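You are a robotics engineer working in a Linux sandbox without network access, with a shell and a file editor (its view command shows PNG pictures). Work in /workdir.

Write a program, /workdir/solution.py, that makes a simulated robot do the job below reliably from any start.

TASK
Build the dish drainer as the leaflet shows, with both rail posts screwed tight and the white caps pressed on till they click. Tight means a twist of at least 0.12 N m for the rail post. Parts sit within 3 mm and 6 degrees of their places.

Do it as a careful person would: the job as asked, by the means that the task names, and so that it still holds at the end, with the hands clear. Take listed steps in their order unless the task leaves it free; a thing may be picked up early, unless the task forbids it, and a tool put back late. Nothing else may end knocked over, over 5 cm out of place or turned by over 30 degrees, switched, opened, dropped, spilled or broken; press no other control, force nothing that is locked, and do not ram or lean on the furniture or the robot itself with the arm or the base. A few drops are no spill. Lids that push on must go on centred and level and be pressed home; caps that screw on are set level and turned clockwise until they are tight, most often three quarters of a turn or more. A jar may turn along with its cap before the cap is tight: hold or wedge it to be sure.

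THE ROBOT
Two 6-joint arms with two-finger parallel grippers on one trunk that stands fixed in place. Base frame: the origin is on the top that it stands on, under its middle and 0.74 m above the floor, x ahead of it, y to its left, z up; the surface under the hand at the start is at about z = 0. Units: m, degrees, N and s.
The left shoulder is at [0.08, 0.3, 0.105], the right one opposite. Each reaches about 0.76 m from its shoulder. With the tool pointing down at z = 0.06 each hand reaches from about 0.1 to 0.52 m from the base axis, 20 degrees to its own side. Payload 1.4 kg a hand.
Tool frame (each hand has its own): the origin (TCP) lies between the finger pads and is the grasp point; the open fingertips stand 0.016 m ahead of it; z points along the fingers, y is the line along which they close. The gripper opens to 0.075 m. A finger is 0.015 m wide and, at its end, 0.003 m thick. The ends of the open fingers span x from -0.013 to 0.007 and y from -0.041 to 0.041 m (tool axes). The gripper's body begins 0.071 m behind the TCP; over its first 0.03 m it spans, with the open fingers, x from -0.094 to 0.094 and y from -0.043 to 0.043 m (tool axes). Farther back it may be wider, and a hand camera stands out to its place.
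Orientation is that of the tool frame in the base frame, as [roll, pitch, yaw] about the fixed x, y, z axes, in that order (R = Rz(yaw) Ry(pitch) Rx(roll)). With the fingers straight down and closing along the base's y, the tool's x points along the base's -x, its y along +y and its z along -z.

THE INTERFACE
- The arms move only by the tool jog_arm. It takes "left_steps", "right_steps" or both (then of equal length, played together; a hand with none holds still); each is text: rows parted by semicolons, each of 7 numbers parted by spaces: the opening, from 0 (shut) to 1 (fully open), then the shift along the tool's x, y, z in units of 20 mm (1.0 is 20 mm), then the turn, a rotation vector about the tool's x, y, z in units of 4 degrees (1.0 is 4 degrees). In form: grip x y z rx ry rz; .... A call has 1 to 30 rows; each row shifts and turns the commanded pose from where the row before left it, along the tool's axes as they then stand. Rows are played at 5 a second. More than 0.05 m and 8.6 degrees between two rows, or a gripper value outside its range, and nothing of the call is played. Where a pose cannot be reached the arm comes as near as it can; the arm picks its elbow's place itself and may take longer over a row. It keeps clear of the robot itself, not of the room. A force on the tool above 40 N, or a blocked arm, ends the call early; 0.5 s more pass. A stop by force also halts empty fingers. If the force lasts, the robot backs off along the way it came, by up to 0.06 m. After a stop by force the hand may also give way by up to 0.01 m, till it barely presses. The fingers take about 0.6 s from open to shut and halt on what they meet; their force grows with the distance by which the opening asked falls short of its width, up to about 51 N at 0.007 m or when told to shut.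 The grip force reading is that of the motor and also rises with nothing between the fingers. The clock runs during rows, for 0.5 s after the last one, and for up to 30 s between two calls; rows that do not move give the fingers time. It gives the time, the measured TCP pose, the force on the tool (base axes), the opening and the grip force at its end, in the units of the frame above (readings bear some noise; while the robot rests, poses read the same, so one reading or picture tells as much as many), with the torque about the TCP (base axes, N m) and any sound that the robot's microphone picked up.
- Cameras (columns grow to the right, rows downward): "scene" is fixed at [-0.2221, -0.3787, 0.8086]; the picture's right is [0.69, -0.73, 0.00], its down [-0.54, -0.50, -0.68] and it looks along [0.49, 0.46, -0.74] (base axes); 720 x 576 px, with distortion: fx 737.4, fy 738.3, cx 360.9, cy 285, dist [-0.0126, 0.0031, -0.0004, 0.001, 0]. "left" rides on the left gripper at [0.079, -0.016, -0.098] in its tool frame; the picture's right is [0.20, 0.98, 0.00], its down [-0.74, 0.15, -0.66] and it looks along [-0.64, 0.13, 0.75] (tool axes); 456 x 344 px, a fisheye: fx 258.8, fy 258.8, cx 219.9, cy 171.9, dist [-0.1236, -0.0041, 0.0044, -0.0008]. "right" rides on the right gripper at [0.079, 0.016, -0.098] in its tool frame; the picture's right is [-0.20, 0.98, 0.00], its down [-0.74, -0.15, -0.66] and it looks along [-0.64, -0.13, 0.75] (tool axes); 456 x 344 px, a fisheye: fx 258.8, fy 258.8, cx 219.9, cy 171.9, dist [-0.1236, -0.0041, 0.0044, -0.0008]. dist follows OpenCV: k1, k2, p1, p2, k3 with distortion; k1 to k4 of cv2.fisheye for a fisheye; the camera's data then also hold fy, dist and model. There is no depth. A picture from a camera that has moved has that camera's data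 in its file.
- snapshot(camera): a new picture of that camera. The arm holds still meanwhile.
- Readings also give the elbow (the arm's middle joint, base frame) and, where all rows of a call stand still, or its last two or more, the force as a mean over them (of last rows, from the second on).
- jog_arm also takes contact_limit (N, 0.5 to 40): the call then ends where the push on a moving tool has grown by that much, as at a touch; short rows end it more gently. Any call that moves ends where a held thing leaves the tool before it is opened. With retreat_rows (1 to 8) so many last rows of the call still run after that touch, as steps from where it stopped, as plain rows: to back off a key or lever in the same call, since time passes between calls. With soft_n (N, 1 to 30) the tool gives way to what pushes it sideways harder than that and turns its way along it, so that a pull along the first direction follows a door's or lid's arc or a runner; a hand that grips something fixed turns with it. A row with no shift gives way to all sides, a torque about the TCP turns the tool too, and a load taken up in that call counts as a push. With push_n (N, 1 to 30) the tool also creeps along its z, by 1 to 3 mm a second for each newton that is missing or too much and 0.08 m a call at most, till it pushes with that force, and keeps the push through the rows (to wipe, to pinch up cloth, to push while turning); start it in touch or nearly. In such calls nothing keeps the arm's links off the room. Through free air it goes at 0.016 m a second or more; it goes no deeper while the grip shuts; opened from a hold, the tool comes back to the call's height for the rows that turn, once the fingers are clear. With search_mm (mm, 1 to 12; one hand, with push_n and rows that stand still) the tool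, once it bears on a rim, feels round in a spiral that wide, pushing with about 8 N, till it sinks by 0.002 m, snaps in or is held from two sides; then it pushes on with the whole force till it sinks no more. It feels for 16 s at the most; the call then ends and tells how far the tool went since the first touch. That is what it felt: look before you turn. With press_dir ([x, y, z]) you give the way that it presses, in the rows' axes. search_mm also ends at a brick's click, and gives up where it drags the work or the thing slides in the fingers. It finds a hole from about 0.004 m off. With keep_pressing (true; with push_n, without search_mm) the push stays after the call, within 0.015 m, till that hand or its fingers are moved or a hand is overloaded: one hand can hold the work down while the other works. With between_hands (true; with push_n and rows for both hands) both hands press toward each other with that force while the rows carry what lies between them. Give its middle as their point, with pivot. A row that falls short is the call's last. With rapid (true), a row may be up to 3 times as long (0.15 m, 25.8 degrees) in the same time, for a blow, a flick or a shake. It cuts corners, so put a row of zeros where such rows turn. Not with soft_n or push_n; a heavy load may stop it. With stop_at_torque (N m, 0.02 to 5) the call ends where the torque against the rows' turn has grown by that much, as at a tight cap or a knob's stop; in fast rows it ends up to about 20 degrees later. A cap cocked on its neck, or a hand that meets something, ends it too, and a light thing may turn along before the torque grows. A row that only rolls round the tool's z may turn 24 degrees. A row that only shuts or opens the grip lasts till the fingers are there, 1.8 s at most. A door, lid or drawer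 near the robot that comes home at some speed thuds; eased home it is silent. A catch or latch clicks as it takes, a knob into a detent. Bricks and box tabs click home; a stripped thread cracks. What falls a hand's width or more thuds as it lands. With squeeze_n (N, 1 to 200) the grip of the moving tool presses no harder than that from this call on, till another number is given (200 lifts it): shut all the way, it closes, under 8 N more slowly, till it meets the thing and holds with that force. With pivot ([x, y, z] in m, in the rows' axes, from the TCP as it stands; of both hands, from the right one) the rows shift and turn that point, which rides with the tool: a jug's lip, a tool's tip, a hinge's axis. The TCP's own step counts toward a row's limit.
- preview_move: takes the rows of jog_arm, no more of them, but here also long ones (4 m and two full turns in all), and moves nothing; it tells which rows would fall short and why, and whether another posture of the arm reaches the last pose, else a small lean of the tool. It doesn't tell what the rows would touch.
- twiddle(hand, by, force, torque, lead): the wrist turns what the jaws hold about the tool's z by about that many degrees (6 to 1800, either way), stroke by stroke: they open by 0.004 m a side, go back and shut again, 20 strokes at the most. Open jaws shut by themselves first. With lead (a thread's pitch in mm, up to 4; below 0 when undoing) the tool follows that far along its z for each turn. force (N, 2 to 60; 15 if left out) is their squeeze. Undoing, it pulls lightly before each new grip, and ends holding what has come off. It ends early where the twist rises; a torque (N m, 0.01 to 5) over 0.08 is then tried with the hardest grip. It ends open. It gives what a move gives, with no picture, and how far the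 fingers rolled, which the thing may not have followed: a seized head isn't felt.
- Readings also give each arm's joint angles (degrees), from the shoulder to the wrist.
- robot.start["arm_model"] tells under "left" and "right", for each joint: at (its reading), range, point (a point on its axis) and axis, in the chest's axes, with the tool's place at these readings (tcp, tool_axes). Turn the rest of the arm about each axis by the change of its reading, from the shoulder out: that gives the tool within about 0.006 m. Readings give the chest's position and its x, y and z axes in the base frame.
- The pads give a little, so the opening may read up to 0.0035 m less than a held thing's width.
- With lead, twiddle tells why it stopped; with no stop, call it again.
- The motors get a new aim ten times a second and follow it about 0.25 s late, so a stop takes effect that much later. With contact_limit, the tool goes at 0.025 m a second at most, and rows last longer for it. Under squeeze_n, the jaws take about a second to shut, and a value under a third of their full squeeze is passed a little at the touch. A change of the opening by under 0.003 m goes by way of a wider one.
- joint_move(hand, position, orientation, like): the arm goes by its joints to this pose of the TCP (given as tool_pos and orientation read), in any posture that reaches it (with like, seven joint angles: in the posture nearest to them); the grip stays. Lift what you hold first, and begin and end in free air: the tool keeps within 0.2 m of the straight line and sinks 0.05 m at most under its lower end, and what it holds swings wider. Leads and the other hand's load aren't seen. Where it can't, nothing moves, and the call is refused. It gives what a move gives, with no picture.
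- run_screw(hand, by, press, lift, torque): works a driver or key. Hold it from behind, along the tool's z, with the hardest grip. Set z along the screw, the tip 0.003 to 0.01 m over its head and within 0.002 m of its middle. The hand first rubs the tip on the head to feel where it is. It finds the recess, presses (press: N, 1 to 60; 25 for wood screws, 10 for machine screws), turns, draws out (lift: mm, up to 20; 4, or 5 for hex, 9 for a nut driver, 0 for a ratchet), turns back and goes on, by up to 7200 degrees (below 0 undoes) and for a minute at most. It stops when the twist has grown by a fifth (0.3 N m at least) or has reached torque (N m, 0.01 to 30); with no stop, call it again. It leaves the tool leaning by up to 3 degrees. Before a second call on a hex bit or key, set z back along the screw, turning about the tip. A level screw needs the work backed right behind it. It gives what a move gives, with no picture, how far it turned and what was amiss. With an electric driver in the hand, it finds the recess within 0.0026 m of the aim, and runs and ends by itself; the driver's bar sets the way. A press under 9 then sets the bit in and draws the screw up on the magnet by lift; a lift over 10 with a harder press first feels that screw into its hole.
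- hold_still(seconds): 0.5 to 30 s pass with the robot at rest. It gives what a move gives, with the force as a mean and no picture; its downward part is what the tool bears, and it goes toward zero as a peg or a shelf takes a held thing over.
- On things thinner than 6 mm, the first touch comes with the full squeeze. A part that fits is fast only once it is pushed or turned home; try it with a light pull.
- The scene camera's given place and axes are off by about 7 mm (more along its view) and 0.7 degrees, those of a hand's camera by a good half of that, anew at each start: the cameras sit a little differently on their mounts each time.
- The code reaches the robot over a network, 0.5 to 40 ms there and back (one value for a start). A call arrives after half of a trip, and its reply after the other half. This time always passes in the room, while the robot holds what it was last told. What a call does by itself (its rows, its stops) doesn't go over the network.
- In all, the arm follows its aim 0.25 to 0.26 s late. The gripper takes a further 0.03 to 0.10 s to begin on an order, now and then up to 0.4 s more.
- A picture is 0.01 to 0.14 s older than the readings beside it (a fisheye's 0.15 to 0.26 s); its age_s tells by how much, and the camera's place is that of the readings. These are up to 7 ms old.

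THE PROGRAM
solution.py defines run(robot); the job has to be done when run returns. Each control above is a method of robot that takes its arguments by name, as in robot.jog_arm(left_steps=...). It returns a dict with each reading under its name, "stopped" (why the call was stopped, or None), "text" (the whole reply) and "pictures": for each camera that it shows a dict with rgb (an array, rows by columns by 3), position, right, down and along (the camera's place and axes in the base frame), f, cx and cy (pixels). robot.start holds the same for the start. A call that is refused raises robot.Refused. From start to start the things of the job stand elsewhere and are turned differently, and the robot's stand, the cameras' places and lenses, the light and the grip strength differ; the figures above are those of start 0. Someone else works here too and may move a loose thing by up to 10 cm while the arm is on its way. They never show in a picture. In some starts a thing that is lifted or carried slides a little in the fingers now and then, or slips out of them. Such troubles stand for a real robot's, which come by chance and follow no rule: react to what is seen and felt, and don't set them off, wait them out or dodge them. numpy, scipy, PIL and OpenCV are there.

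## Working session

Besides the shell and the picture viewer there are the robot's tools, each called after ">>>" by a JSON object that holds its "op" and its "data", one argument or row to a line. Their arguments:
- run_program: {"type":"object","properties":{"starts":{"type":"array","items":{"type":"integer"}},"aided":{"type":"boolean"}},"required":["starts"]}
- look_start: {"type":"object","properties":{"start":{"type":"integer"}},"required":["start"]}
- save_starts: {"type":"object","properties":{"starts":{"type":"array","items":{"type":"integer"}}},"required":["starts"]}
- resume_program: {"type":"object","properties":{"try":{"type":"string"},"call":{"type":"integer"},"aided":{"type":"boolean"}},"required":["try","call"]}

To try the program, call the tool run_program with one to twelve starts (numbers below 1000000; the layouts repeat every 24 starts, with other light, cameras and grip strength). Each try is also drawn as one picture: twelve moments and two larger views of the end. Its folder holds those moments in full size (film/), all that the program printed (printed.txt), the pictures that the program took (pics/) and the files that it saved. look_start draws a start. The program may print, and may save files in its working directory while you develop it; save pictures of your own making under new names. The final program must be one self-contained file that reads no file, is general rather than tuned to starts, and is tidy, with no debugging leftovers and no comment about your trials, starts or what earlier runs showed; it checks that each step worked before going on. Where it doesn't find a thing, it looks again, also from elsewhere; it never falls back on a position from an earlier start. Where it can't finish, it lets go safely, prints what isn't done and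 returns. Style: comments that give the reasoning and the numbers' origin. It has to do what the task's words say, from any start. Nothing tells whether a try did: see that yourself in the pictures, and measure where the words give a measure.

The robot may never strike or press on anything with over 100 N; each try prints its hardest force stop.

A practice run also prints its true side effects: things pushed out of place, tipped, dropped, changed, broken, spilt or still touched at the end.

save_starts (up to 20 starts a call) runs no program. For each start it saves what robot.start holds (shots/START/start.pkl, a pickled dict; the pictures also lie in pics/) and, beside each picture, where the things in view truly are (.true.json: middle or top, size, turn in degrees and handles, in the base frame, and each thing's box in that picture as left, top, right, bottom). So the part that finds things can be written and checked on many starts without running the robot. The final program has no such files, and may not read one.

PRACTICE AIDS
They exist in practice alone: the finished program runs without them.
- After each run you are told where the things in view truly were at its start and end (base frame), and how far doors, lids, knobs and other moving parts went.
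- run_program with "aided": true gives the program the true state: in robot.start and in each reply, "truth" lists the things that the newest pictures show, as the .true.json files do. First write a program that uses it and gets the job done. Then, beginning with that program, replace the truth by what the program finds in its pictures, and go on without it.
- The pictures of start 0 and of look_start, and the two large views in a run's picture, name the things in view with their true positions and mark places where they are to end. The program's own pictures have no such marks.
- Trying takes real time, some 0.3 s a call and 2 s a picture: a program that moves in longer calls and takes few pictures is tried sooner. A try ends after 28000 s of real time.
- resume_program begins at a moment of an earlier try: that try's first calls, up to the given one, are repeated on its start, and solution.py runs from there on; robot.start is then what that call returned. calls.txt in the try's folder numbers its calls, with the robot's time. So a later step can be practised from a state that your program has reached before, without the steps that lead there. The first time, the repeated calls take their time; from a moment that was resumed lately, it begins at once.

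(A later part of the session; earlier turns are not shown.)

```bash
cd /workdir && cat src/70_find.py src/75_survey.py
```

```text
# ---------------------------------------------------------------- looking

LOOK_OPENING = 30 * MM
# The part of the table that the hands can work on, and the grain of maps of it.
WORK_AREA, CELL = np.array([(-0.15, 0.63), (-0.45, 0.63)]), 2.5 * MM
# How far a thing may be from where it is expected: shifts, then turns, in base axes.
UPRIGHT = np.array([10 * MM, 10 * MM, 0.3 * MM, 0.2 * DEG, 0.2 * DEG, 5 * DEG])
LEANING = np.array([0.5 * MM, 0.5 * MM, 0.3 * MM, 2 * DEG, 2 * DEG, 0.1 * DEG])
FALLEN = np.array([10 * MM, 10 * MM, 6 * MM, 8 * DEG, 8 * DEG, 8 * DEG])


def ramp(values, low, high):
    return np.clip((values - low) / (high - low), 0, 1)


class Eyes:
    """Chooses where to look from, keeps the pictures, and finds things in them."""

    def __init__(self, world, pictures):
        self.world, self.views, self.calibration = world, [], None
        self.stances, self.windows, self.grey = {}, {}, {}
        for arm in world.arms:
            q = world.random.uniform([-110, -45, 35, -10, -55, -105], [110, 60, 150, 82, 55, 105], (40000, 6)) * DEG
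            q = q[(arm.frames(q)[-1] @ arm.mount)[:, 2, 2] < -0.45]
            centres, radii = arm.balls(q, LOOK_OPENING)
            self.stances[arm] = q[(world.distances(centres, world.unseen, 0.1) - radii).min(1) > CLEARANCE + 5 * MM]
            self.windows[arm] = arm.view(pictures[arm.side], LOOK_OPENING)

    def look(self, arm):
        view = arm.look()
        view.limbs = limbs(self.world.other(arm)) + limbs(arm)[:2]
        self.views.append(view)
        return view

    def prospect(self, arm, q, points):
        """How well (0 to 1) each point shows from these joints. What stands in the way counts for a single stance."""
        camera, window = arm.true_pose(q) @ arm.mount, self.windows[arm]
        local, eye = apply(inverse(camera), points), camera[..., :3, 3]
        # From 0.25 m straight above, a pixel is about a millimetre, which is enough for any part.
        sharpness = 0.25 ** 2 * (eye[..., 2:] - points[:, 2]) / norm(local) ** 3
        quality = np.sqrt(np.clip(sharpness, 0, 1)) * window.shows(window.lens(local))
        if q.ndim == 1:
            things = self.world.things + limbs(self.world.other(arm))
            quality *= self.world.depths(eye, unit(points - eye), things) > norm(local) - 0.025
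        return quality

    def tour(self, arms, points, count, known=()):
        """Takes the pictures that add most to the known ones about the points, from stances unlike recent ones."""
        need, chosen, offers = np.ones(len(points)), {arm: [] for arm in arms}, {}
        for view in known:
            need *= 1 - 0.65 * self.prospect(view.arm, view.q, points)
        for arm in arms:
            q = self.stances[arm]
            q = q[self.world.gaps(arm, q, LOOK_OPENING).min(1) > CLEARANCE + 5 * MM]
            offers[arm] = q, self.prospect(arm, q, points)
        for _ in range(count):
            ranked = []
            for arm, (q, quality) in offers.items():
                earlier = np.array([PARKED] + chosen[arm] + [view.q for view in self.views[-20:] if view.arm is arm])
                novelty = np.minimum(sweep(q[:, None], earlier).min(1) / 0.18, 1)
                for k in np.argsort(-novelty * (quality @ need))[:12]:
                    shown = self.prospect(arm, q[k], points)
                    ranked.append((novelty[k] * shown @ need, arm, q[k], shown))
            _, arm, q, shown = max(ranked, key=lambda offer: offer[0])
            chosen[arm].append(q)
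            need *= 1 - 0.65 * shown
        views = []
        for arm, stances in chosen.items():
            while stances:
                self.world.go(arm, stances.pop(sweep(np.array(stances), arm.q).argmin()), LOOK_OPENING)
                views.append(self.look(arm))
        return views

    def calibrate(self, views):
        """Learns the arms' errors and the base's place from those pictures that show its pattern of holes."""
        sightings = [(view, *match_holes(view)) for view in views]
        sightings = sorted([(view, inverse(view.pose) @ T, T, count) for view, T, count in sightings if count >= 7],
                           key=lambda sighting: -sighting[3])

        def agreeing(place):
            return [s for s in sightings if norm(apply(s[2], HOLES) - apply(place, HOLES)).max() < 0.08]

        if not sightings:
            return 0
        sightings = max((agreeing(s[2]) for s in sightings), key=len)
        if self.calibration is None:
            self.calibration = Calibration(self.world.arms, sightings[0][2])
        for view, relative, _, _ in sightings:
            self.calibration.update(view, *fit_board(view, view.pose @ relative)[:2])
        for view in self.views:
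            view.pose = view.arm.true_pose(view.q) @ view.arm.mount
        return len(sightings)

    def balance(self):
        """Takes each camera's colour of the grey table, which fills most of the space near the robot."""
        points = grid(np.arange(0, 0.25, 0.01), np.arange(-0.2, 0.2, 0.01), [0.0])
        for arm in self.world.arms:
            spots = [(view, view.project(points)) for view in self.views if view.arm is arm]
            self.grey[arm] = np.median(np.concatenate([sample(v.smooth, at)[v.shows(at)] for v, at in spots]), 0)

    def likeness(self, view, colour):
        """How much each pixel has a colour, from 0 to 1.

        Logarithms of ratios to the table's grey do not change with the light: red over blue is about 0.5 on
        both woods, 0.13 on paper and 0.05 on the caps; green over red is 0.2 on the holders.
        """
        red, green, blue = cv2.split(np.log((view.smooth + 4) / (self.grey[view.arm] + 4)).astype(np.float32))
        patch = np.ones((5, 5))
        if colour in ("wood", "dark wood"):
            return ramp(red - blue, 0.12, 0.45)
        if colour == "green":
            return ramp(green - red, 0.03, 0.16) * ramp(green - blue, 0.02, 0.08)
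        if colour == "white":
            return ramp(blue, -0.4, 0.8)
        if colour == "steel":
            return ramp(cv2.morphologyEx(green, cv2.MORPH_TOPHAT, patch), 0.05, 0.4) * ramp(red - blue, 0.35, 0.2)
        busy = ramp(cv2.morphologyEx(green, cv2.MORPH_GRADIENT, patch), 0.12, 0.25)
        other = np.maximum(busy, ramp(green, -0.8, -1.1)) * ramp(np.abs(red - green), 0.15, 0.08)
        return cv2.morphologyEx(other, cv2.MORPH_CLOSE, np.ones((13, 13)))

    def in_sight(self, view, points, ignore=(), swell=1.5 * MM):
        things = [thing for thing in self.world.things if thing is not self.world.table and thing not in ignore]
        depths = self.world.depths(view.eye, unit(points - view.eye), things + view.limbs, swell)
        return view.shows(view.project(points)) & (depths > norm(points - view.eye))

    def top_view(self, views, colour, z):
        """A map of the work area at height z: how much the pictures agree on the colour there."""
        xs, ys = [np.arange(low, high, 4 * CELL) + 1.5 * CELL for low, high in WORK_AREA]
        points, total, weights = grid(xs, ys, [z]), 0, 0.05

        def fine(values):
            return cv2.resize(values.reshape(len(xs), len(ys), -1).astype(np.float32), None, fx=4, fy=4)

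        for view in views:
            rays, pixels = points - view.eye, view.project(points)
            weight = np.clip(0.25 ** 2 * -rays[:, 2] / norm(rays) ** 3, 0, 1) * view.shows(pixels)
            weight[weight > 0] *= self.in_sight(view, points[weight > 0], swell=4 * MM)
            total = total + fine(weight) * cv2.remap(self.likeness(view, colour), fine(pixels), None, cv2.INTER_LINEAR)
            weights = weights + fine(weight)
        return total / weights

    def guesses(self, kind, rest, views, count):
        """The likeliest poses of a thing that rests so: its cross-section is slid and turned over the top view."""
        middle = apply(rest, kind.middle)[2]
        picture = self.top_view(views, kind.colour, middle + 0.97 * kind.half[2] * abs(rest[2, 2]))
        cells = int(norm(kind.half) / CELL) + 5
        section = grid(*[np.arange(-cells, cells + 1) * CELL] * 2, [middle])
        yaws = np.arange(0, 1 if kind.round and abs(rest[2, 2]) > 0.9 else 180, 4) * DEG
        scores = []
        for yaw in yaws:
            distance = kind.solids[0].distance(apply(inverse(spin(2, yaw) @ rest), section)).reshape(2 * cells + 1, -1)
            if kind is CUP:
                distance = np.abs(distance + MM) - 3 * MM
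            inside, band = distance < 0, (distance > 2 * MM) & (distance < 10 * MM)
            kernel = inside / inside.sum() - band / band.sum()
            scores.append(cv2.filter2D(picture, -1, kernel, borderType=cv2.BORDER_REPLICATE))
        best, turns, found = np.max(scores, 0), np.argmax(scores, 0), []
        for _ in range(count):
            i, j = np.unravel_index(best.argmax(), best.shape)
            found.append((best[i, j], flat_pose(*(WORK_AREA[:, 0] + np.array([i, j]) * CELL), yaws[turns[i, j]]) @ rest))
            cv2.circle(best, (int(j), int(i)), int(max(kind.half.max(), 0.018) / CELL), -1.0, -1)
        return found

    def fit(self, thing, views, search, spread=UPRIGHT, plain=False, frame=None):
        """The thing's pose by its outline in these pictures, and the share of the outline in sight that edges confirm.

        It is searched so far along x and y round its expected place. With plain, edges of any colour count.
        A frame gives other axes, and another pivot, for the search and the spread.
        """
        T, kind, plain, jobs = thing.pose, thing.kind, plain or thing.kind is CUP, []
        for view in views:
            outline = kind.outline(T, view.eye, plain)
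            usable = self.in_sight(view, outline[0], [thing])
            if usable.mean() > 0.2:
                jobs.append((view, [part[usable] for part in outline], None if plain else self.likeness(view, kind.colour)))
        if not jobs:
            return T, 0.0
        if frame is None:
            frame = pose(T[:3, 3] if abs(T[2, 2]) > 0.8 else thing.middle)
        search = np.broadcast_to(search, 2)
        steps = grid(*[np.linspace(-1, 1, 2 * min(int(far / (1.2 * MM)), 15) + 1) for far in search])
        shifts = (steps * search) @ frame[:3, :2].T
        scores = sum(contrast(view, outline, shifts, likeness) for view, outline, likeness in jobs)
        start = pose(shifts[(scores * (1 - 0.15 * norm(steps))).argmax()])

        def moved(x):
            return start @ frame @ nudge(x) @ inverse(frame)

        # Each picture's own pose is good to a millimetre or two, which limits its say.
        doubt = np.diag([1.5 * MM] * 3 + [0.5 * DEG] * 3) ** 2
        weights, total, confirmed = 0, 0, 0
        for view, outline, likeness in jobs:
            x, information, hits = fit_edges(view, lambda y: placed(moved(y), outline), spread, likeness)
            weight = np.linalg.inv(np.linalg.inv(information + np.diag(spread ** -2)) + doubt) * (hits.sum() + 0.01) ** 2
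            weights, total, confirmed = weights + weight, total + weight @ x, confirmed + hits.sum()
        return moved(np.linalg.solve(weights, total)) @ T, confirmed / (3 + sum(len(job[1][0]) for job in jobs))


# ---------------------------------------------------------------- taking stock

class Survey:
    """Finds the things of the job and enters them in the world."""

    def __init__(self, world, eyes):
        self.world, self.eyes, self.base = world, eyes, None
        cells = grid(*[np.arange(low + 0.06, high, 0.04) for low, high in WORK_AREA], [0.0])
        cells[::2, 2] = CUP.high
        self.cells = cells

    def first_look(self):
        world, eyes = self.world, self.eyes
        for arm in world.arms:
            arm.move(np.linspace(arm.q, PARKED, 11)[1:])
        if not any(eyes.calibrate(eyes.tour(world.arms, self.cells, count)) for count in (10, 6)):
            raise Setback("the base is nowhere to be seen")
        self.base = world.add(Thing(BASE, eyes.calibration.board))
        for arm in world.arms:
            if not any(eyes.calibrate(eyes.tour([arm], apply(self.base.pose, HOLES), 4)) > 1 for _ in range(2)):
                raise Setback(f"the {arm.side} camera does not make out the base")
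        self.base.put(eyes.calibration.board)
        eyes.balance()
        self.find_leaflet(eyes.views)
        for kind in (LONG_HOLDER, SHORT_HOLDER, RAIL, CUP, CAP, CAP, CAP):
            self.find(kind, eyes.views)
        self.find_clutter(eyes.views)
        # A wall runs along the table's left side, beyond the left arm's plate and beyond all that is on the table.
        edge = max(apply(thing.pose, thing.kind.skin())[:, 1].max() for thing in world.things if thing.kind.colour)
        world.unseen = [wall(max(0.44, edge + 0.02))]

    def sight_base(self, view):
        """Takes the base's place anew from a close picture, since work on it pushes it about."""
        world, eyes, base = self.world, self.eyes, self.base
        standing = [thing for thing in world.things if thing.parent is base]
        empty = np.flatnonzero(world.distances(apply(base.pose, HOLES), standing, FAR) > 5 * MM)
        fits = [fit_board(view, base.pose, empty, lambda points: eyes.in_sight(view, points, [base]), reaches)
                for reaches in ((4, 2.5, 1.5), (12, 8, 4, 2.5, 1.5))]
        place, information, hits = max(fits, key=lambda fit: fit[2].sum())
        if hits.sum() < max(10, 0.6 * len(hits)):
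            trace('  base unseen', hits.sum(), len(hits))
            return False
        eyes.calibration.update(view, place, information)
        trace('  base', hits.sum(), len(hits), eyes.calibration.surprise, (eyes.calibration.board - base.pose)[:2, 3] * 1000, yaw_of(inverse(base.pose) @ eyes.calibration.board) / DEG)
        base.put(eyes.calibration.board)
        return True

    def sight(self, part, view):
        """Takes a loose part's place anew from a close picture; tells whether it is still there."""
        eyes, holder = self.eyes, part.parent
        if holder is self.base:
            self.sight_base(view)
        elif holder:
            place, support = eyes.fit(holder, [view], 8 * MM)
            trace('  holder', support, (place - holder.pose)[:3, 3] * 1000)
            if support > 0.5:
                holder.put(place)
        expected, (place, support) = part.pose, eyes.fit(part, [view], 5 * MM if holder else 10 * MM)
        if holder and support < 0.65:
            # A holder's holes are 2 mm wider than its pegs, which may lean in them by 7 degrees.
            upright, fits = pose(part.pose[:3, 3]), [(place, support)]
            for lean in np.r_[[np.zeros(3)], circle(6 * DEG, 8)]:
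                part.put(upright @ nudge(np.r_[0, 0, 0, lean]) @ spin(2, yaw_of(place)), holder)
                fits.append(eyes.fit(part, [view], 2 * MM, LEANING))
            place, support = max(fits, key=lambda fit: fit[1])
        trace('  part', support, apply(place, part.kind.middle) * 1000, place[:2, 2] / DEG)
        part.put(place if support > 0.45 else expected, holder)
        return support > 0.45

    def find_leaflet(self, views):
        """The leaflet stands somewhere close behind the base, as a tent."""
        x, y = self.base.pose[:2, 3]
        leaflet = self.world.add(Thing(LEAFLET, shift(x + 0.14, y) @ spin(1, LEAFLET_LEAN)))
        for search in (0.1, 0.01):
            place, support = self.eyes.fit(leaflet, views, search)
            leaflet.put(place)
        trace('leaflet', place[:3, 3], yaw_of(place) / DEG, support)
        self.world.add(obstacle(place @ shift(z=LEAFLET.high) @ spin(1, -2 * LEAFLET_LEAN), -297, -8, 2, 410))

    def find(self, kind, views):
        best = (0, None)
        for score, place in self.eyes.guesses(kind, pose(), views, 1 if kind in SLOTS else 6):
            thing = Thing(kind, place)
            if kind in SLOTS:
                return self.fill(thing, views) if score > 0.25 else None
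            place, support = self.eyes.fit(thing, views, 5 * MM)
            trace('  guess', kind.name, score, support, place[:2, 3] * 1000)
            if support > max(best[0], 0.65):
                best = support, Thing(kind, place)
            if support > 0.8:
                break
        return best[1] and self.world.add(best[1])

    def fill(self, holder, views):
        """Enters a holder with those of its parts that show in it, trying it both ways round."""
        world, trials = self.world, []
        holder.put(self.eyes.fit(holder, views, 8 * MM)[0])
        for turn in (0, np.pi)[:1 + (holder.kind is SHORT_HOLDER)]:
            parts = [Thing(kind, holder.pose @ spin(2, turn) @ pose(np.array(at) * MM), holder) for kind, at in SLOTS[holder.kind]]
            world.things += [holder] + parts
            holder.put(self.eyes.fit(holder, views, 4 * MM)[0])
            trials.append(([self.eyes.fit(part, views, 2 * MM)[1] for part in parts], parts))
            del world.things[-len(parts) - 1:]
            trace('  holder', holder.pose[:2, 3] * 1000, yaw_of(holder.pose) / DEG, np.array(trials[-1][0]))
        supports, parts = max(trials, key=lambda trial: sum(trial[0]))
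        world.things += [holder] + [part for part, support in zip(parts, supports) if support > 0.3]
        return holder

    def find_clutter(self, views):
        """Whatever else stands on the table becomes an obstacle: blobs that no picture sees the bare table through."""
        solid = self.eyes.top_view(views, "anything", 0.05) > 0.7
        depth = distance_transform_edt(np.pad(solid, 1))[1:-1, 1:-1] * CELL
        known = [thing for thing in self.world.things if thing is not self.world.table]
        while depth.max() > 12 * MM:
            i, j = np.unravel_index(depth.argmax(), depth.shape)
            place, radius = shift(*(WORK_AREA[:, 0] + np.array([i, j]) * CELL)), min(depth[i, j], 0.04)
            cv2.circle(depth, (int(j), int(i)), int(1.7 * radius / CELL), 0.0, -1)
            if self.world.distances(place[:3, 3] + np.outer([0.01, 0.1], EZ), known, 0.05).min() > 0.04:
                self.world.add(obstacle(place, 0, 100, 2 * radius / MM + 6))
```

```bash
cd /workdir && cat src/80_plan.py dev/logwrap.py dev/off.py dev/ed.py
```

```text
# ---------------------------------------------------------------- choosing grasps

PAD = np.array([-1, 0, 8]) * MM                                 # the middle of the pads' ends, in tool axes
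FINGERTIPS = np.array([(7, 0, 16), (-5, 0, 16), (-56, 0, -43)]) * MM
PLAY = 19 * MM          # how much wider than a part the jaws open; the cup leaves no more
HOVER = 14 * MM         # how high the fingers, or a part's lower end, wait while the camera looks
# Where a part may be gripped (x and z in mm), best first.
GRIPS = {POST: [(0, 97), (0, 85), (0, 70)], CUP: [(0, 86), (0, 76)], CAP: [(0, 10)],
         PLATE_PEG: [(0, 80), (0, 66)], GLASS_PEG: [(0, 119), (0, 104), (0, 88)],
         RAIL: [(x, 10) for x in (0, -25, 25, -50, 50, -75, 75, -100, 100)]}
# The lean with which a part is offered to its hole, and the axis of that lean.
LEANS = {POST: (1, 12 * DEG), PLATE_PEG: (1, 12 * DEG), GLASS_PEG: (1, 12 * DEG), CAP: (1, 12 * DEG),
         CUP: (1, 6 * DEG), RAIL: (0, 10 * DEG)}
STROKE_STEP = 7.5 * DEG
GOOD, RELAY_COST = 5.0, 3.0     # a cost that needs no bettering, and the cost of setting a part down on the way


def grip_width(kind):
    return 2 * kind.half[1]


def grasps(kind):
    """Tool poses in the part's frame, and their costs. A hand that points down presses best."""
    rank, pitch = grid(np.arange(len(GRIPS[kind])), np.arange(-38, 90 + 50 * (kind is CAP), 8) * DEG).T
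    x, z = np.array(GRIPS[kind])[rank.astype(int)].T * MM
    return tool_pose(np.stack([x, 0 * x, z], -1), 0, pitch) @ pose(-PAD), 0.25 * rank + 2 * (pitch - 15 * DEG) ** 2


def twins(kind, place):
    """All the poses in which a part looks the same."""
    turns = spin(2, np.arange(0, 360, 12 if kind.round else 180) * DEG)
    if kind in (PLATE_PEG, GLASS_PEG) and place[2, 2] < 0.8:
        turns = np.r_[turns, shift(z=kind.high) @ spin(1, np.pi) @ turns]
    return place @ turns


def clear_above(part, tools):
    """How far these tool poses have to rise for the fingers to hover over a part, and not to put a low one in the shade."""
    return max(apply(part.pose, part.kind.skin())[:, 2].max() + HOVER, 55 * MM * (part.kind is CAP)) - apply(tools, FINGERTIPS)[..., 2].min(-1)


def leaning(kind, share):
    """A lean about the middle of the part's lower end."""
    axis, angle = LEANS[kind]
    return shift(z=kind.low) @ spin(axis, share * angle) @ shift(z=-kind.low)


class Site(Thing):
    """A place for a part; depth is how far it goes into, or over, what it stands on."""

    def __init__(self, kind, place, parent=None, depth=0.0, final=False):
        super().__init__(kind, place, parent)
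        self.depth, self.final = depth, final


class Planner:
    """Finds an arm and a grasp that suit both where a part is and where it goes."""

    def __init__(self, world):
        self.world = world

    def strain(self, arm, tools, opening, ignore=()):
        """A cost for each tool pose that grows as room and joint travel run out; infinite where they have."""
        q = arm.joints_for(tools)
        room, cost = arm.room(q), np.full(len(tools), np.inf)
        able = room > 2.5 * DEG
        if able.any():
            gaps = self.world.gaps(arm, q[able], opening, ignore)
            gaps[:, :-2 * len(FINGER_BALLS)] -= 6 * MM     # only the fingers' place is known to a millimetre or two
            least = gaps.min(1)
            cost[able] = (np.where(least > MM, 10 * np.exp(-least / (3 * MM)), np.inf) + 0.03 * np.exp(-gaps / 0.01).sum(1)
                          + 4 * np.exp(-room[able] / (4 * DEG)) + 0.8 * q[able, 4] ** 2 + 0.1 * q[able, 5] ** 2)
        return cost

    def stances(self, arm, part, site, holds):
        """For each grasp the best way to take the part (site is the part) or to set it down at a site.

        Gives the costs, the part's poses, and the sides (1 or -1) toward which it has room to lean.
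        """
        kind, places = part.kind, twins(part.kind, site.pose)
        hold, turn = grid(np.arange(len(holds)), np.arange(len(places))).T
        tools, width = places[turn] @ holds[hold], grip_width(kind)
        floor = apply(site.pose, kind.skin())[:, 2].min()
        low = np.maximum(floor + 8 * MM - apply(tools, FINGERTIPS)[..., 2].min(1), 0)
        cost = np.where((np.abs(tools[:, 2, 1]) < 0.2) & (tools[:, 2, 2] < 0) & (low < 16 * MM)
                        & (arm.room(arm.solve(tools)) > -5 * DEG), 0, np.inf)
        ignore, side = [] if site is part else [part], np.ones(len(tools))

        def strain(poses, opening, ignore):
            costs, live = cost.copy(), np.isfinite(cost)
            if live.any():
                costs[live] = np.maximum(cost[live], self.strain(arm, poses[live], opening, ignore))
            return costs

        top = clear_above(site, tools)
        for rise in (top, low, (low + top) / 2):
            cost = strain(shift(z=rise) @ tools, width + PLAY, ignore)
        cost = strain(shift(z=low) @ tools, width, [part])
        if site is not part and site.final and kind is POST:
            cost = strain(shift(z=5 * MM) @ places[turn] @ spin(2, -FIRST_TURN) @ holds[hold], width + PLAY, ignore)
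        if site is not part and site.depth:
            others, both = [t for t in self.world.around(arm, ignore) if t.kind is not BASE and t is not site.parent], []
            for way in (1, -1):
                leant = shift(z=site.depth + HOVER / 2) @ places @ leaning(kind, way)
                free = self.world.distances(apply(leant, kind.skin()), others, FAR).min(1) > 3 * MM
                both.append(np.where(free[turn], strain(leant[turn] @ holds[hold], width, ignore), np.inf))
            cost, side = np.min(both, 0), 1 - 2 * np.argmin(both, 0)
        # The camera should see the part from just above the place, and its lower end when it is in the hand.
        spot = apply(site.pose, kind.middle)
        rays = (shift(z=top) @ tools @ arm.mount)[:, :3, 3] - spot
        cost = cost + 1.5 * (self.world.depths(spot, unit(rays), self.world.around(arm, [part]), 4 * MM) < norm(rays))
        ends = unit(apply(inverse(holds @ arm.mount), kind.low * EZ))
        cost = cost + 1.5 * (ends[hold, 2] < np.cos(34 * DEG))
        best = cost.reshape(len(holds), -1).argmin(1) + np.arange(len(holds)) * len(places)
        return cost[best], places[turn[best]], side[best]

    def swing(self, post):
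        """The arm and the tool poses, in the post's frame, of the longest clockwise stroke that has room."""
        holds, best = grasps(POST)[0], (0, None, None)
        holds = holds[:len(holds) // len(GRIPS[POST])]
        turns = spin(2, -np.arange(0, 2 * np.pi, STROKE_STEP))
        for arm in self.world.arms:
            for hold in holds:
                tools = post.pose @ turns @ hold
                strain = np.max([self.strain(arm, shift(z=rise) @ tools, grip_width(POST) + PLAY, [post])
                                 for rise in (0, clear_above(post, tools))], 0)
                for first in np.flatnonzero(strain < 4):
                    stroke = np.roll(np.arange(len(turns)), -first)[:25]
                    stroke = stroke[np.cumprod(strain[stroke] < 4) > 0]
                    # The more the hand points down, the more it turns by its wrist alone, and the less it shoves.
                    worth = len(stroke) * (1 - 0.5 * abs(hold[0, 2])) - strain[stroke].mean()
                    if worth > best[0] and len(stroke) > 4:
                        best = worth, arm, turns[stroke] @ hold
        if not best[1]:
            raise Setback("there is no room to turn the post")
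        return best[1:]

    def relays(self, part):
        """Places where a part can be left to be taken anew: free holes of the base, or free spots of the table."""
        world, kind, base = self.world, part.kind, self.world.of(BASE)[0]
        if kind in (POST, PLATE_PEG, GLASS_PEG):
            drop = 0 if kind is POST else PEG_DEPTH
            sites = [Site(kind, base.pose @ pose(hole - drop * EZ), base, drop - kind.low) for hole in HOLES[:13]]
        else:
            spots = grid(np.arange(0.08, 0.3, 0.03), np.arange(-0.2, 0.25, 0.03), np.arange(0, 3 - 2.9 * kind.round, 0.39))
            sites = [Site(kind, flat_pose(*spot)) for spot in spots]
        others = [thing for thing in world.things if thing not in (part, world.table, sites[0].parent)]
        gaps = world.distances(apply(np.array([site.pose for site in sites]), kind.skin()), others, FAR).min(1)
        sites = [site for site, gap in zip(sites, gaps) if gap > 15 * MM and norm(site.middle - part.middle) > 0.01]
        return [sites[k] for k in world.random.permutation(len(sites))]

    def plan(self, parts, goal):
        """The first carry that brings one of the parts nearer to the goal: (part, arm, its pose to grasp it by, grasp, site)."""
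        holds, liking = grasps(goal.kind)
        arms, offers, starts = self.world.arms, [], {}
        ends = {arm: liking + self.stances(arm, parts[0], goal, holds)[0] for arm in arms}

        def offer(part, arm, site, onward):
            costs, places, _ = starts[part, arm]
            k = (costs + onward).argmin()
            offers.append(((costs + onward)[k], (part, arm, places[k], holds[k], site)))

        def best():
            return min(offers, key=lambda each: each[0])

        for part in parts:
            for arm in arms:
                starts[part, arm] = self.stances(arm, part, part, holds)
                offer(part, arm, goal, ends[arm])
            if best()[0] < GOOD:
                break
        if best()[0] > GOOD + RELAY_COST:
            part = min(starts, key=lambda key: (starts[key][0] + liking).min())[0]
            for count, site in enumerate(self.relays(part)[:60]):
                there = {arm: self.stances(arm, part, site, holds)[0] for arm in arms}
                rest = RELAY_COST + min((there[arm] + ends[arm]).min() for arm in arms)
                for arm in arms:
                    offer(part, arm, site, liking + there[arm] + rest)
                if best()[0] < GOOD + RELAY_COST + 0.5 * count:
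                    break
        self.cost = best()[0]
        if np.isinf(best()[0]):
            trace('no plan', [round(float(s[0].min()), 1) for s in starts.values()], [round(float(e.min()), 1) for e in ends.values()])
            raise Setback(f"no grasp brings the {goal.kind.name} to its place")
        return best()[1]


import pickle, time, sys, os, glob, json, traceback
np.set_printoptions(precision=2, suppress=True, linewidth=200)
RESUME = None
ROBOT = []
def trace(*a): print('[%d]' % (len(ROBOT[-1].log) - 1) if ROBOT else '', *['%.2f' % x if isinstance(x, (float, np.floating)) else x for x in a])
def load_log(d):
    out = []
    with open(d + '/log.pkl', 'rb') as f:
        try:
            while True: out.append(pickle.load(f))
        except EOFError: pass
    if isinstance(out[0], list):
        out = out[0]; fs = sorted(glob.glob(d + '/pics/*.png'), key=lambda f: int(os.path.basename(f).split('_')[0]))
        def P(f): return dict(json.load(open(f[:-4] + '.json')), rgb=np.fromfile(f, np.uint8))
        out[0][2]['pictures'] = {f.split('_')[-1][:-4]: P(f) for f in fs[:3]}; fs = fs[3:]
        for e in out:
            if e[0] == 'snapshot': e[2]['pictures'] = {e[1]['camera']: P(fs.pop(0))}
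    return out
def pack(r): return dict(r, pictures={k: dict(p, rgb=cv2.imencode('.png', np.asarray(p['rgb'])[..., ::-1])[1]) for k, p in r.get('pictures', {}).items()})
def unpack(r): return dict(r, pictures={k: dict(p, rgb=cv2.imdecode(p['rgb'], 1)[..., ::-1].copy()) for k, p in r.get('pictures', {}).items()})
class End(BaseException): pass
class Logged:
    """Logs calls; first replays `past` (a loaded log)."""
    def __init__(s, robot, past=()):
        ROBOT.append(s); s.r = robot; s.past = past; s.log = []; s.f = open('log.pkl', 'wb') if robot else None
        s.Refused = robot.Refused if robot else type('Refused', (Exception,), {})
        s.start = unpack(past[0][2]) if past else robot.start
        s.add(past[0] if past else ('start', {}, pack(robot.start)))
    def add(s, e):
        s.log.append(e)
        if s.f: pickle.dump(e, s.f); s.f.flush()
    def __getattr__(s, name):
        if name.startswith('__'): raise AttributeError(name)
        def call(**kw):
            if len(s.log) < len(s.past):
                e = s.past[len(s.log)]; assert e[0] == name, (len(s.log), e[0], name); s.add(e)
                if isinstance(e[2], str): raise s.Refused(e[2])
                if len(s.log) == len(s.past): print('--- live from here')
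                return unpack(e[2])
            if not s.r: raise End()
            t = time.time()
            try: r = getattr(s.r, name)(**kw)
            except s.Refused as e:
                s.add((name, kw, str(e))); raise
            s.add((name, kw, dict(pack(r), real=time.time() - t)))
            return r
        return call
def run(robot):
    out = sys.stdout; sys.stderr = sys.stdout = open('out.txt', 'w', buffering=1); t = time.time()
    try: main(Logged(robot, load_log('/workdir/runs/' + RESUME[0])[:RESUME[1] + 1] if RESUME else ()))
    except Exception: traceback.print_exc(limit=-4, file=sys.stdout)
    finally: print('real', round(time.time() - t), 'cpu', round(time.process_time())); sys.stdout.close(); sys.stderr = sys.stdout = out


# ---- checkpoints: state_<call>.pkl
G = {}; FROM = None
def skip(job, goal): return False
def checkpoint(job):
    robot = ROBOT[-1] if ROBOT else None
    if not robot or not robot.r: return
    w, e = job.world, job.eyes; names = {id(v): k for k, v in globals().items() if isinstance(v, Kind)}
    def T(t): return dict(kind=names.get(id(t.kind)) or [s.__dict__ for s in t.kind.solids], parent=w.things.index(t.parent) if t.parent in w.things else None, attrs={k: v for k, v in t.__dict__.items() if k not in ('kind', 'parent')})
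    pickle.dump(dict(arms=[{k: v for k, v in a.__dict__.items() if k not in ('robot', 'held', 'reply')} for a in w.arms], things=[T(t) for t in w.things], unseen=[T(t) for t in w.unseen],
                     cal=(e.calibration.state, e.calibration.doubt), grey=[e.grey[a] for a in w.arms], rng=w.random.bit_generator.state), open('state_%d.pkl' % (len(robot.log) - 1), 'wb'))
def restore(job, run, call):
    d = pickle.load(open('/workdir/runs/%s/state_%d.pkl' % (run, call), 'rb')); w, e = job.world, job.eyes
    def T(t):
        if isinstance(t['kind'], str): kind = globals()[t['kind']]
        else:
            ss = [Solid(0, 1, 1) for _ in t['kind']]; [s.__dict__.update(x) for s, x in zip(ss, t['kind'])]; kind = Kind('obstacle', None, *ss)
        th = Thing(kind, pose()); th.__dict__.update(t['attrs']); return th
    w.things = [T(t) for t in d['things']]; w.unseen = [T(t) for t in d['unseen']]; w.table = w.things[0]; w.random.bit_generator.state = d['rng']
    for th, t in zip(w.things, d['things']): th.parent = None if t['parent'] is None else w.things[t['parent']]
    for a, x, g in zip(w.arms, d['arms'], d['grey']): a.__dict__.update(x); e.grey[a] = g
    job.survey.base = w.of(BASE)[0]; e.calibration = Calibration(w.arms, pose()); e.calibration.state, e.calibration.doubt = d['cal']
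def resumed(robot, run, call, offline=False):
    """A job restored at a checkpoint; offline, the rest of the log is replayed."""
    log = load_log('/workdir/runs/' + run); r = Logged(robot, log if offline else log[:call + 1])
    for x in log[1:call + 1]: r.add(x)
    job = G['j'] = Job(r); restore(job, run, call); return job
def main(robot):
    job = G['j'] = resumed(robot.r, *FROM) if FROM else Job(robot)
    job.build()
import glob,json,pickle,sys,os,time
sys.path.insert(0,'/workdir')
for _f in sorted(glob.glob('/workdir/src/*.py')): exec(compile(open(_f).read(),_f,'exec'))
from mont import mont
np.set_printoptions(precision=2,suppress=True,linewidth=200)
STARTS=[i for i in range(24) if i not in(18,21)]
def pic(f):
    d=json.load(open(f[:-4]+'.json'));d['rgb']=cv2.imread(f)[...,::-1].copy();return d
def rundir(run): return glob.glob('/workdir/runs/%03d_*'%run)[0] if isinstance(run,int) else '/workdir/runs/'+run
def rpic(run,n): return pic(glob.glob(rundir(run)+'/pics/%03d_*.png'%n)[0])
def spic(s,c): return pic(f'/workdir/shots/{s}/pics/000_{c}.png')
def show(v,sets=(),sc=2,box=None,gamma=1,text=None):
    im=(255*(np.clip(v.rgb[...,::-1],0,255)/255)**gamma).astype(np.uint8);o=np.zeros(2)
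    if box is not None:
        x0,y0,x1,y1=[int(b) for b in box];im=cv2.copyMakeBorder(im,300,300,300,300,0)[y0+300:y1+300,x0+300:x1+300];o=np.array([x0,y0])
    im=cv2.resize(im,None,fx=sc,fy=sc,interpolation=cv2.INTER_CUBIC)
    for pts,col in zip(sets,[(0,255,0),(0,0,255),(255,255,0),(255,0,255),(0,255,255),(255,0,0)]*9):
        for p in np.reshape(pts,(-1,2)):
            if np.all(np.abs(p)<3000): cv2.circle(im,tuple(int(round(c*16)) for c in((p-o+.5)*sc-.5)),16,col,-1,cv2.LINE_AA,4)
    if v.fisheye: im=im[::-1,::-1].copy()
    if text: cv2.putText(im,str(text),(3,14),0,0.5,(0,255,255),1)
    return im
exec(open('/workdir/dev/logwrap.py').read())
def Replay(run,upto=10**9): return Logged(None,load_log(rundir(run))[:upto+1])
def v8():
    V=pickle.load(open('/workdir/dev/v8.pkl','rb'));out={}
    for k,vs in V.items():
        for i,d in enumerate(vs):
            P=d['pose'];v=View(dict(rgb=d['rgb'],f=d['f'][0],fy=d['f'][1],cx=d['c'][0],cy=d['c'][1],model='fisheye',dist=d['dist'],right=P[:3,0],down=P[:3,1],along=P[:3,2],position=P[:3,3]));v.open=d['open'];out[k+str(i)]=v
    return out
def ortho(v,T,u,w,res=0.25,step=10,gamma=0.8):
    """picture of plane T (x right,y up) over ranges u,w in mm"""
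    us=np.arange(u[0],u[1],res);ws=np.arange(w[1],w[0],-res)
    P=np.stack(np.broadcast_arrays(us[None],ws[:,None],0.),-1)*MM
    px=v.project(apply(T,P.reshape(-1,3))).reshape(len(ws),len(us),2).astype(np.float32)
    im=cv2.remap(v.rgb,px[...,0],px[...,1],cv2.INTER_CUBIC)[...,::-1];im=(255*(np.clip(im,0,255)/255)**gamma).astype(np.uint8).copy()
    if step:
        for a in range(int(np.ceil(u[0]/step))*step,int(u[1]),step):
            x=int(round((a-u[0])/res))
            if (a//step)%2==0: cv2.putText(im,str(a),(x-8,10),0,0.35,(0,255,255),1)
            for b in range(int(np.ceil(w[0]/step))*step,int(w[1]),step):
                y=int(round((w[1]-b)/res));cv2.circle(im,(x,y),1,(255,255,0),-1)
                if (b//step)%2==0: cv2.putText(im,str(b),(0,y+4),0,0.35,(0,255,255),1)
    return im
def replay_views(run,*files,quiet=True):
    import io,contextlib
    for f in files: exec(compile(open('/workdir/dev/'+f).read(),f,'exec'),globals())
    ALL=[];_l=Arm.look
    def lk(s,*a,**k): v=_l(s,*a,**k);v.call=len(s.robot.log)-1;ALL.append(v);return v
    Arm.look=lk
    with contextlib.redirect_stdout(io.StringIO() if quiet else sys.stdout):
        try: main(Replay(run))
        except (End,AssertionError): pass
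    Arm.look=_l
    return ALL
def side(v,p,u,w,res,step=10):
    d=p-v.eye;az=np.arctan2(d[1],d[0])
    return ortho(v,flat_pose(p[0],p[1],az-np.pi/2,p[2])@spin(0,np.pi/2),u,w,res,step)
def truth(s):
    out={}
    for f in glob.glob(f'/workdir/shots/{s}/pics/*.true.json'):
        for t in json.load(open(f))['things']: out[(t['name'],tuple(t.get('centre',())))]=t
    return list(out.values())
def snaps(run,sel=None,sc=1,cols=4,gamma=1):
    ims=[]
    for i,(n,kw,r) in enumerate(load_log(rundir(run))):
        if n=='snapshot' and (sel is None or i in sel):
            ims.append(show(View(list(unpack(r)['pictures'].values())[0]),sc=sc,text=f"{i} {kw['camera']}",gamma=gamma))
    mont(ims,cols)
STD={'taken','stopped','text','clock','chest position','chest axes','pictures','real','truth','arm_model'}
def events(run):
    for i,(n,kw,r) in enumerate(load_log(rundir(run))):
        if isinstance(r,str): print(i,n,'REFUSED',r);continue
        x={k:v for k,v in r.items() if k not in STD and not k.startswith(('left_','right_')) and 'allow' not in k and 'mean' not in k}
        ls=[l for l in r.get('text','').split('\n') if l.split(':')[0] not in r and l.strip() and n!='snapshot' and i]
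        if x or ls or r.get('stopped'): print(i,n,x,ls,r.get('stopped'))
def track(run,name,a=0,b=9999):
    last=None
    for i,(n,kw,r) in enumerate(load_log(rundir(run))):
        if a<=i<=b and not isinstance(r,str) and n=='snapshot':
            t=[(*[round(c*1000,1) for c in t['centre']],t['yaw']) for t in r.get('truth',[]) if t['name']==name]
            if t and t!=last: print(i,*t);last=t
def aim_history(run):
    """per jog call: (call, side, aims rows (joint), q after, q before, reply, kw)"""
    log=load_log(rundir(run));robot=Logged(None,log);A={h:Arm(robot,h) for h in('left','right')};T={h:a.read.copy() for h,a in A.items()};out=[]
    for i,(n,kw,r) in enumerate(log):
        if isinstance(r,str) or i==0 or n=='snapshot': continue
        if n=='joint_move': T[kw['hand']]=pose(kw['position'],Rotation.from_euler('xyz',kw['orientation'],degrees=True).as_matrix())
        for h,a in A.items():
            q0=a.q;a.note(r)
            if h+'_steps' in kw:
                Ts=[T[h]]
                for row in kw[h+'_steps'].split(';'):
                    v=np.array(row.split(),float);Ts.append(Ts[-1]@nudge(np.r_[v[1:4]*.02,v[4:]*4*DEG]))
                T[h]=a.read.copy() if r['stopped'] else Ts[-1];out.append((i,a,a.solve(np.array(Ts)),a.q.copy(),q0,r,kw))
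    return out,log
def sub(p,a,b,n=1):
    p='/workdir/src/'+p if not p.startswith('/') else p
    s=open(p).read();assert s.count(a)>=1,('missing',p,a);assert n is None or s.count(a)==n,('count',s.count(a),a);open(p,'w').write(s.replace(a,b))
def between(p,a,b,new):
    p='/workdir/src/'+p if not p.startswith('/') else p
    s=open(p).read();assert s.count(a)==1,(s.count(a),a);i=s.index(a);j=s.index(b,i+1) if b else len(s);open(p,'w').write(s[:i]+new+s[j:])
```

```bash
cd /workdir && for s in 0 1; do echo == $s; grep -v -e guess -e 'holder' runs/020_start$s/out.txt | cut -c1-150 | awk '!/ base [0-9]| seated/ || NR<0' | head -90; done
```

```text
== 0
[44] leaflet [0.49 0.1  0.  ] 0.94 0.70
[44] rail post right pitch 66.00 cost 5.76 [ 335.17 -186.77   79.55] to [447.35 215.47  85.5 ] t 89.50
[46]   part 0.78 [ 336.8  -184.68   79.63] [ 0.03 -0.01]
[46]   moved [1.64 2.09 0.08]
[47]   at [-1.88 -0.42 -0.92]
[48]   gripped 20.60 51.20
[50]     end [-0.7  -2.71  6.02] [11.34  0.45] [ 1.81 -0.84  0.5 ]
[50]   offer side -1 (-4, 0) 0.01
[51]   base unseen 0 0
[51]   held 0.85 [ 1.89 -1.23 -0.08] [0.   0.14 0.34]
[52]     end [-4.71 -0.14  0.54] [12.   -0.06] [ 1.86 -0.12  5.5 ]
[53]     end [ 3.15  1.7  -3.67] [11.79  0.08] [-7.03  4.24  1.4 ]
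[54]     end [ 4.94  0.55 -8.94] [0.09 0.27] [ 5.93 -0.49  8.7 ]
[55]   started [-1.64 -7.69  3.56] [-6.6 -9.1  6.3]
[56]   stroke right 12 74.00
[59]   base unseen 6 7
[61]   turned [0.25, 0.05, 0.07] [-3.  -7.1  3.4] [ 2.68 -4.46 -8.04] None
[64]   base unseen 1 1
[66]   turned [0.03, 0.0, 0.07] [-2.1 -7.1  1.4] [ 5.11 -4.06  3.02] None
[69]   base unseen 0 0
[71]   turned [0.09, 0.22, 0.04] [-3.7 -8.8  1.7] [ 3.74 -4.35  0.81] None
[74]   base unseen 1 1
[76]   turned [0.1, 0.1, 0.09] [-3.6 -8.2  1.5] [ 3.13 -5.2  -0.33] None
[79]   base unseen 0 1
[81]   turned [0.16, -0.13, 0.05] [-2.6 -6.6  0.8] [ 3.84 -4.78 -0.39] None
[84]   base unseen 1 1
[86]   turned [0.13, 0.11, 0.06] [-2.8 -8.   1.4] [ 4.05 -5.25 -0.02] None
[89]   base unseen 1 1
[91]   turned [0.23, 0.19, 0.05] [-3.4 -9.5  2.1] [ 4.15 -5.49 -1.37] None
[94]   base unseen 1 1
[96]   turned [0.16, 0.22, 0.08] [-3.8 -8.8  0.9] [ 2.96 -5.77 -0.5 ] None
[99]   base unseen 0 0
[101]   turned [0.27, -0.1, 0.05] [-3.7 -9.3  1.4] [ 4.95 -5.65  0.83] None
[104]   base unseen 1 1
[106]   turned [0.32, 0.16, 0.08] [-4.2 -9.6  1.1] [ 4.48 -5.83 -1.51] None
[109]   base unseen 0 0
[111]   turned [0.29, 0.19, 0.04] [ -4.1 -10.    1.2] [ 4.87 -5.81  0.94] None
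[114]   base unseen 0 2
[116]   turned [0.21, 0.18, 0.05] [-3.3 -8.8  2.4] [ 4.57 -5.83 -0.06] None
[119]   base unseen 0 2
[121]   turned [0.17, 0.1, 0.06] [-1.7 -8.2  0.4] [ 6.29 -6.62 -1.06] None
[124]   base unseen 1 1
[126]   turned [0.11, 0.02, 0.08] [-2.1 -8.5  1.6] [ 7.68 -5.79  2.6 ] None
[129]   base unseen 1 2
[131]   turned [0.29, 0.04, 0.07] [-3.7 -8.4  1.8] [ 6.29 -6.74 -1.95] None
[134]   base unseen 0 2
[136]   turned [0.22, 0.17, 0.11] [-3.2 -9.7  1.5] [ 5.5  -7.2  -0.62] None
[139]   base unseen 1 1
[141]   turned [-0.04, 0.02, 0.32] [ 1.  -6.4 -0.4] [13.91 -6.41 -1.  ] None
[144]   base unseen 1 1
[146]   turned [-0.08, 0.0, 0.31] [ 3.1 -5.6  1.3] [13.77 -7.44  1.36] None
[148]   base unseen 9 9
[148] rail post right pitch 34.00 cost 1.70 [ 401.36 -209.55   79.52] to [447.72  15.47  85.5 ] t 299.80
[151]   part 0.93 [ 400.35 -208.63   79.43] [ 0.02 -0.12]
[151]   moved [-1.02  0.88 -0.09]
[152]   at [-1.97 -3.92  1.92]
[153]   gripped 20.90 51.10
[155]     end [-4.24 -4.98 13.84] [11.94  0.21] [ 1.36 -0.29  1.7 ]
[155]   offer side -1 (-4, 0) 0.01
[156]   held 0.75 [ 2.72  0.47 -1.29] [-0.   -0.63 -0.09]
[157]     end [-9.37 -2.99 -0.26] [12.54 -0.19] [-0.74 -0.82  8.  ]
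[158]     end [ 2.38 -3.45 -0.22] [11.88 -0.25] [-4.12  0.36  3.3 ]
[159]     end [ 5.04 -5.26 -1.88] [0.06 0.17] [2.6  0.49 8.9 ]
[161]     end [-6.55 -2.59 12.76] [11.85 -0.2 ] [-5.23 -0.19  0.4 ]
[161]   offer side -1 (-7, 0) 0.01
[162]   held 0.84 [0.14 1.42 0.31] [-0.    0.76 -0.94]
[163]     end [-4.69 -0.44 -0.9 ] [11.58 -1.39] [-0.1   0.49  8.2 ]
[164]     end [ 5.12 -1.   -5.36] [11.61 -1.42] [-6.62  0.51  3.1 ]
[165]     end [ 5.64 -0.63 -8.78] [-0.35 -1.4 ] [7.07 0.16 5.8 ]
[166]   started [-8.37 -3.23  4.13] [-3.6 -7.   3.3]
[167]   stroke right 13 34.00
[172]   turned [0.11, -0.25, 0.06] [-3.9 -5.6  1.9] [ 1.58  1.19 -2.76] None
[177]   turned [0.05, -0.08, 0.05] [-2.5 -5.5  0. ] [ 0.18  1.74 -1.07] None
[182]   turned [0.02, -0.03, 0.03] [-2.8 -4.9 -0.5] [ 0.12  1.76 -2.15] None
[187]   turned [-0.04, -0.02, 0.05] [-3.  -4.7  0.6] [1.17 1.32 0.06] None
[192]   turned [-0.06, -0.05, 0.08] [-1.7 -5.9 -0.3] [ 1.77  1.71 -2.11] None
[197]   turned [0.04, -0.15, 0.06] [-3.  -4.5 -1.2] [ 1.44  1.9  -2.01] None
[202]   turned [0.04, -0.07, 0.08] [-2.1 -5.7 -0.5] [ 1.22  2.02 -1.84] None
[207]   turned [-0.05, -0.12, 0.07] [-2.7 -5.7 -0.1] [ 2.17  1.66 -1.9 ] None
[212]   turned [0.03, -0.11, 0.06] [-3.6 -5.2 -0.8] [ 0.61  0.83 -3.48] None
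[217]   turned [-0.05, -0.01, 0.1] [-2.6 -5.   0.8] [ 1.43  1.32 -4.45] None
[222]   turned [-0.11, 0.25, 0.08] [-2.1 -4.6 -0.5] [ 1.07  0.91 -3.9 ] None
[227]   turned [-0.06, 0.01, 0.08] [-2.8 -5.2  0. ] [ 0.16  1.01 -2.55] None
[232]   turned [-0.09, -0.01, 0.09] [-3.2 -5.5 -0.4] [-0.1   1.2  -5.46] None
[237]   turned [0.01, -0.17, 0.06] [-3.9 -5.5 -0.1] [-0.8   1.31 -6.19] None
[242]   turned [0.0, -0.12, 0.05] [-2.7 -5.2  0.1] [ 1.23  1.32 -4.14] None
[247]   turned [0.2, 0.0, 0.41] [-3.5 -5.6 -0.3] [-6.33  2.17 -5.93] None
[252]   turned [0.06, -0.02, 0.37] [-4.  -6.4 -0.5] [-5.43  2.28 -4.56] None
[254] cloth rail right pitch 34.00 cost 4.69 [237.37 110.34   8.02] to [432.31  96.49 151.  ] t 506.20
[257]   part 0.82 [238.46 114.13   8.15] [ 0.01 -0.02]
== 1
[45] leaflet [0.49 0.19 0.  ] 0.49 0.76
[45] rail post left pitch 42.00 cost 4.84 [403.92 -73.93  79.49] to [419.54 335.89  85.5 ] t 80.60
[48]   part 0.85 [404.91 -75.21  79.47] [0.02 0.01]
[48]   moved [ 1.01 -1.27 -0.03]
[49]   at [-1.07  0.1  -0.98]
[50]   gripped 20.80 53.60
[52]     end [-2.76 -0.72 12.69] [11.81 -0.28] [ 5.21 -1.55  2.  ]
[52]   offer side 1 (-4, 0) 0.01
[53]   held 0.88 [ 1.44 -0.13 -0.07] [ 0.   -0.09 -0.08]
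[54]     end [-5.48 -1.73 -0.86] [12.14  0.18] [ 2.73 -2.02  4.3 ]
[55]     end [ 2.26 -0.85 -1.72] [11.45 -0.1 ] [-8.96  1.4  -0.7 ]
[56]     end [ 0.04 -3.43 -2.7 ] [-0.44  0.75] [ 0.4  -1.36  7.5 ]
[58]     end [-3.01 -4.35 14.57] [11.08  0.5 ] [-0.07 -1.71  2.2 ]
[58]   offer side 1 (-7, 0) 0.01
[59]   held 0.88 [-0.03 -1.16  0.1 ] [0.   0.15 0.53]
[60]     end [-8.56  1.26 -0.31] [12.24 -0.02] [ 3.33 -1.63  4.9 ]
[61]     end [ 2.54  0.77 -4.48] [11.77  0.14] [-6.5   1.57 -1.3 ]
[62]     end [ 0.07 -2.79 -8.54] [0.06 0.45] [ 3.14 -2.32  7.7 ]
[63]   started [-0.58 -2.19  3.09] [-2.4 -2.4  3.4]
[64]   stroke left 19 26.00
[69]   turned [-0.03, -0.2, 0.08] [-4.4 -0.5  1.6] [-0.46  0.96 -4.06] None
[74]   turned [-0.12, -0.09, 0.06] [-4.2 -0.3  1.2] [ 0.61  1.33 -1.77] None
[79]   turned [-0.13, -0.3, 0.05] [-5.6 -1.   0.8] [ 0.55  1.56 -0.82] None
[84]   turned [-0.03, -0.07, 0.05] [-5.1 -0.5  0. ] [-1.03  3.41 -0.51] None
[89]   turned [-0.17, -0.07, 0.06] [-3.8 -0.1  0.3] [0.39 1.81 0.17] None
[94]   turned [-0.07, -0.1, 0.08] [-3.7 -0.5 -0.5] [-0.21  2.04  0.18] None
[99]   turned [0.01, -0.04, 0.07] [-3.8 -1.3 -0.2] [0.02 2.09 0.53] None
[104]   turned [0.0, -0.18, 0.09] [-4.6 -0.7 -0.7] [0.74 1.47 1.17] None
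[109]   turned [-0.11, -0.14, 0.08] [-4.5 -0.6  0.5] [0.9  1.25 2.22] None
[114]   turned [-0.14, -0.27, 0.05] [-5.8 -0.1 -0.3] [0.57 0.59 4.07] None
[119]   turned [0.18, -0.1, 0.45] [-4.7 -3.6  0.1] [ 2.77 -1.97  2.98] None
[124]   turned [0.19, -0.1, 0.46] [-4.3 -3.8  1.4] [ 2.53 -2.16  3.54] None
[126] rail post left pitch 26.00 cost 1.10 [333.99 -77.15  79.5 ] to [438.93 134.92  85.5 ] t 292.10
[129]   part 0.89 [335.03 -78.03  79.47] [-0.03 -0.01]
[129]   moved [ 1.05 -0.87 -0.03]
[130]   at [ 3.15 -1.3   1.87]
[131]   gripped 20.50 53.00
[133]     end [-5.34 -0.95 19.18] [12.01  0.29] [-4.59  1.58  1.9 ]
[133]   offer side -1 (-4, 0) 0.02
[134]   held 0.71 [ 4.14  1.19 -0.93] [-0.   -0.53 -0.57]
[135]     end [ 0.72 -0.74 -3.31] [10.37  0.13] [-0.45  1.02  1.3 ]
[136]     end [ 1.44  2.99 -5.99] [11.14 -0.19] [-5.05  1.36  1.1 ]
[137]     end [ 3.46  2.27 -9.52] [-0.54 -0.38] [ 6.09 -0.09  5.1 ]
[138]   started [-5.52 -0.67  4.07] [-6.5  1.1  0.1]
[139]   stroke left 18 34.00
[144]   turned [0.24, -0.17, 0.08] [-6.  -0.8  3. ] [-0.79 -3.71  3.97] None
[149]   turned [0.05, 0.02, 0.07] [-5.1  0.8  1.6] [ 0.86 -1.11  7.12] None
[154]   turned [-0.06, -0.03, 0.07] [-5.1  0.9  0.5] [ 0.84 -0.03  5.99] None
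[159]   turned [0.02, -0.44, 0.09] [-6.7  1.1  0. ] [ 0.2  -0.42  3.54] None
[164]   turned [-0.07, -0.06, 0.09] [-5.   1.3  0.8] [ 1.41 -1.28  5.16] None
[169]   turned [-0.08, 0.0, 0.06] [-5.1  1.1  0.5] [ 1.9  -0.46  6.78] None
[174]   turned [-0.12, -0.13, 0.04] [-5.4  1.7  0.1] [1.26 0.51 6.23] None
[179]   turned [-0.04, -0.22, 0.06] [-7.2  2.2  0. ] [0.92 0.45 5.1 ] None
[184]   turned [-0.19, -0.42, 0.07] [-7.3  1.6  0. ] [0.94 0.44 6.91] None
[189]   turned [-0.08, -0.1, 0.11] [-5.   1.8  1.6] [ 0.79 -0.55  7.97] None
[194]   turned [0.07, -0.05, 0.47] [-5.5 -0.2  1.5] [-0.34  0.83  9.19] None
[199]   turned [0.08, -0.11, 0.48] [-5.  -0.7  0.2] [ 2.38 -5.64  8.4 ] None
[201] cloth rail left pitch 34.00 cost 3.64 [191.25 256.38   8.01] to [431.08 230.18 151.  ] t 461.10
[204]   part 0.83 [193.44 253.16   8.07] [-0.    0.05]
[204]   moved [ 1.88 -3.29  0.09]
[205]   floor 1.84 [-0.86  1.64  1.84] [-2.7  4.6  8.2]
[206]   at [ 6.59 -2.02  4.07]
[207]   gripped 22.70 52.80
[209]     end [ 0.04 -2.26 19.33] [-10.37   0.16] [ 4.4  -1.44  2.2 ]
[209]   offer side 1 (-4, 0) 0.02
[210]   held 0.85 [ 1.31 -0.22 -0.29] [-0.   -0.31  0.16]
[211]     end [-5.19 -1.71 -0.61] [-8.94 -0.01] [ 4.85 -2.17  4.3 ]
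[212]     end [ 3.24 -1.28 -1.06] [-9.8  -0.25] [-6.33 -0.22 -2.7 ]
[213]     end [  1.56  -1.49 -17.04] [ 1.54 -0.53] [ 6.83 -1.12  2.3 ]
[214]   pressed 10.00 [ 1.17 -2.12 -1.07] [1.08 0.2 ] [5.1 0.2 8.9] None
[215]   eased [ 1.9  -1.78  0.32] [0.83 0.1 ] [ 1.3 -0.3  0.4]
real 719 cpu 17
```

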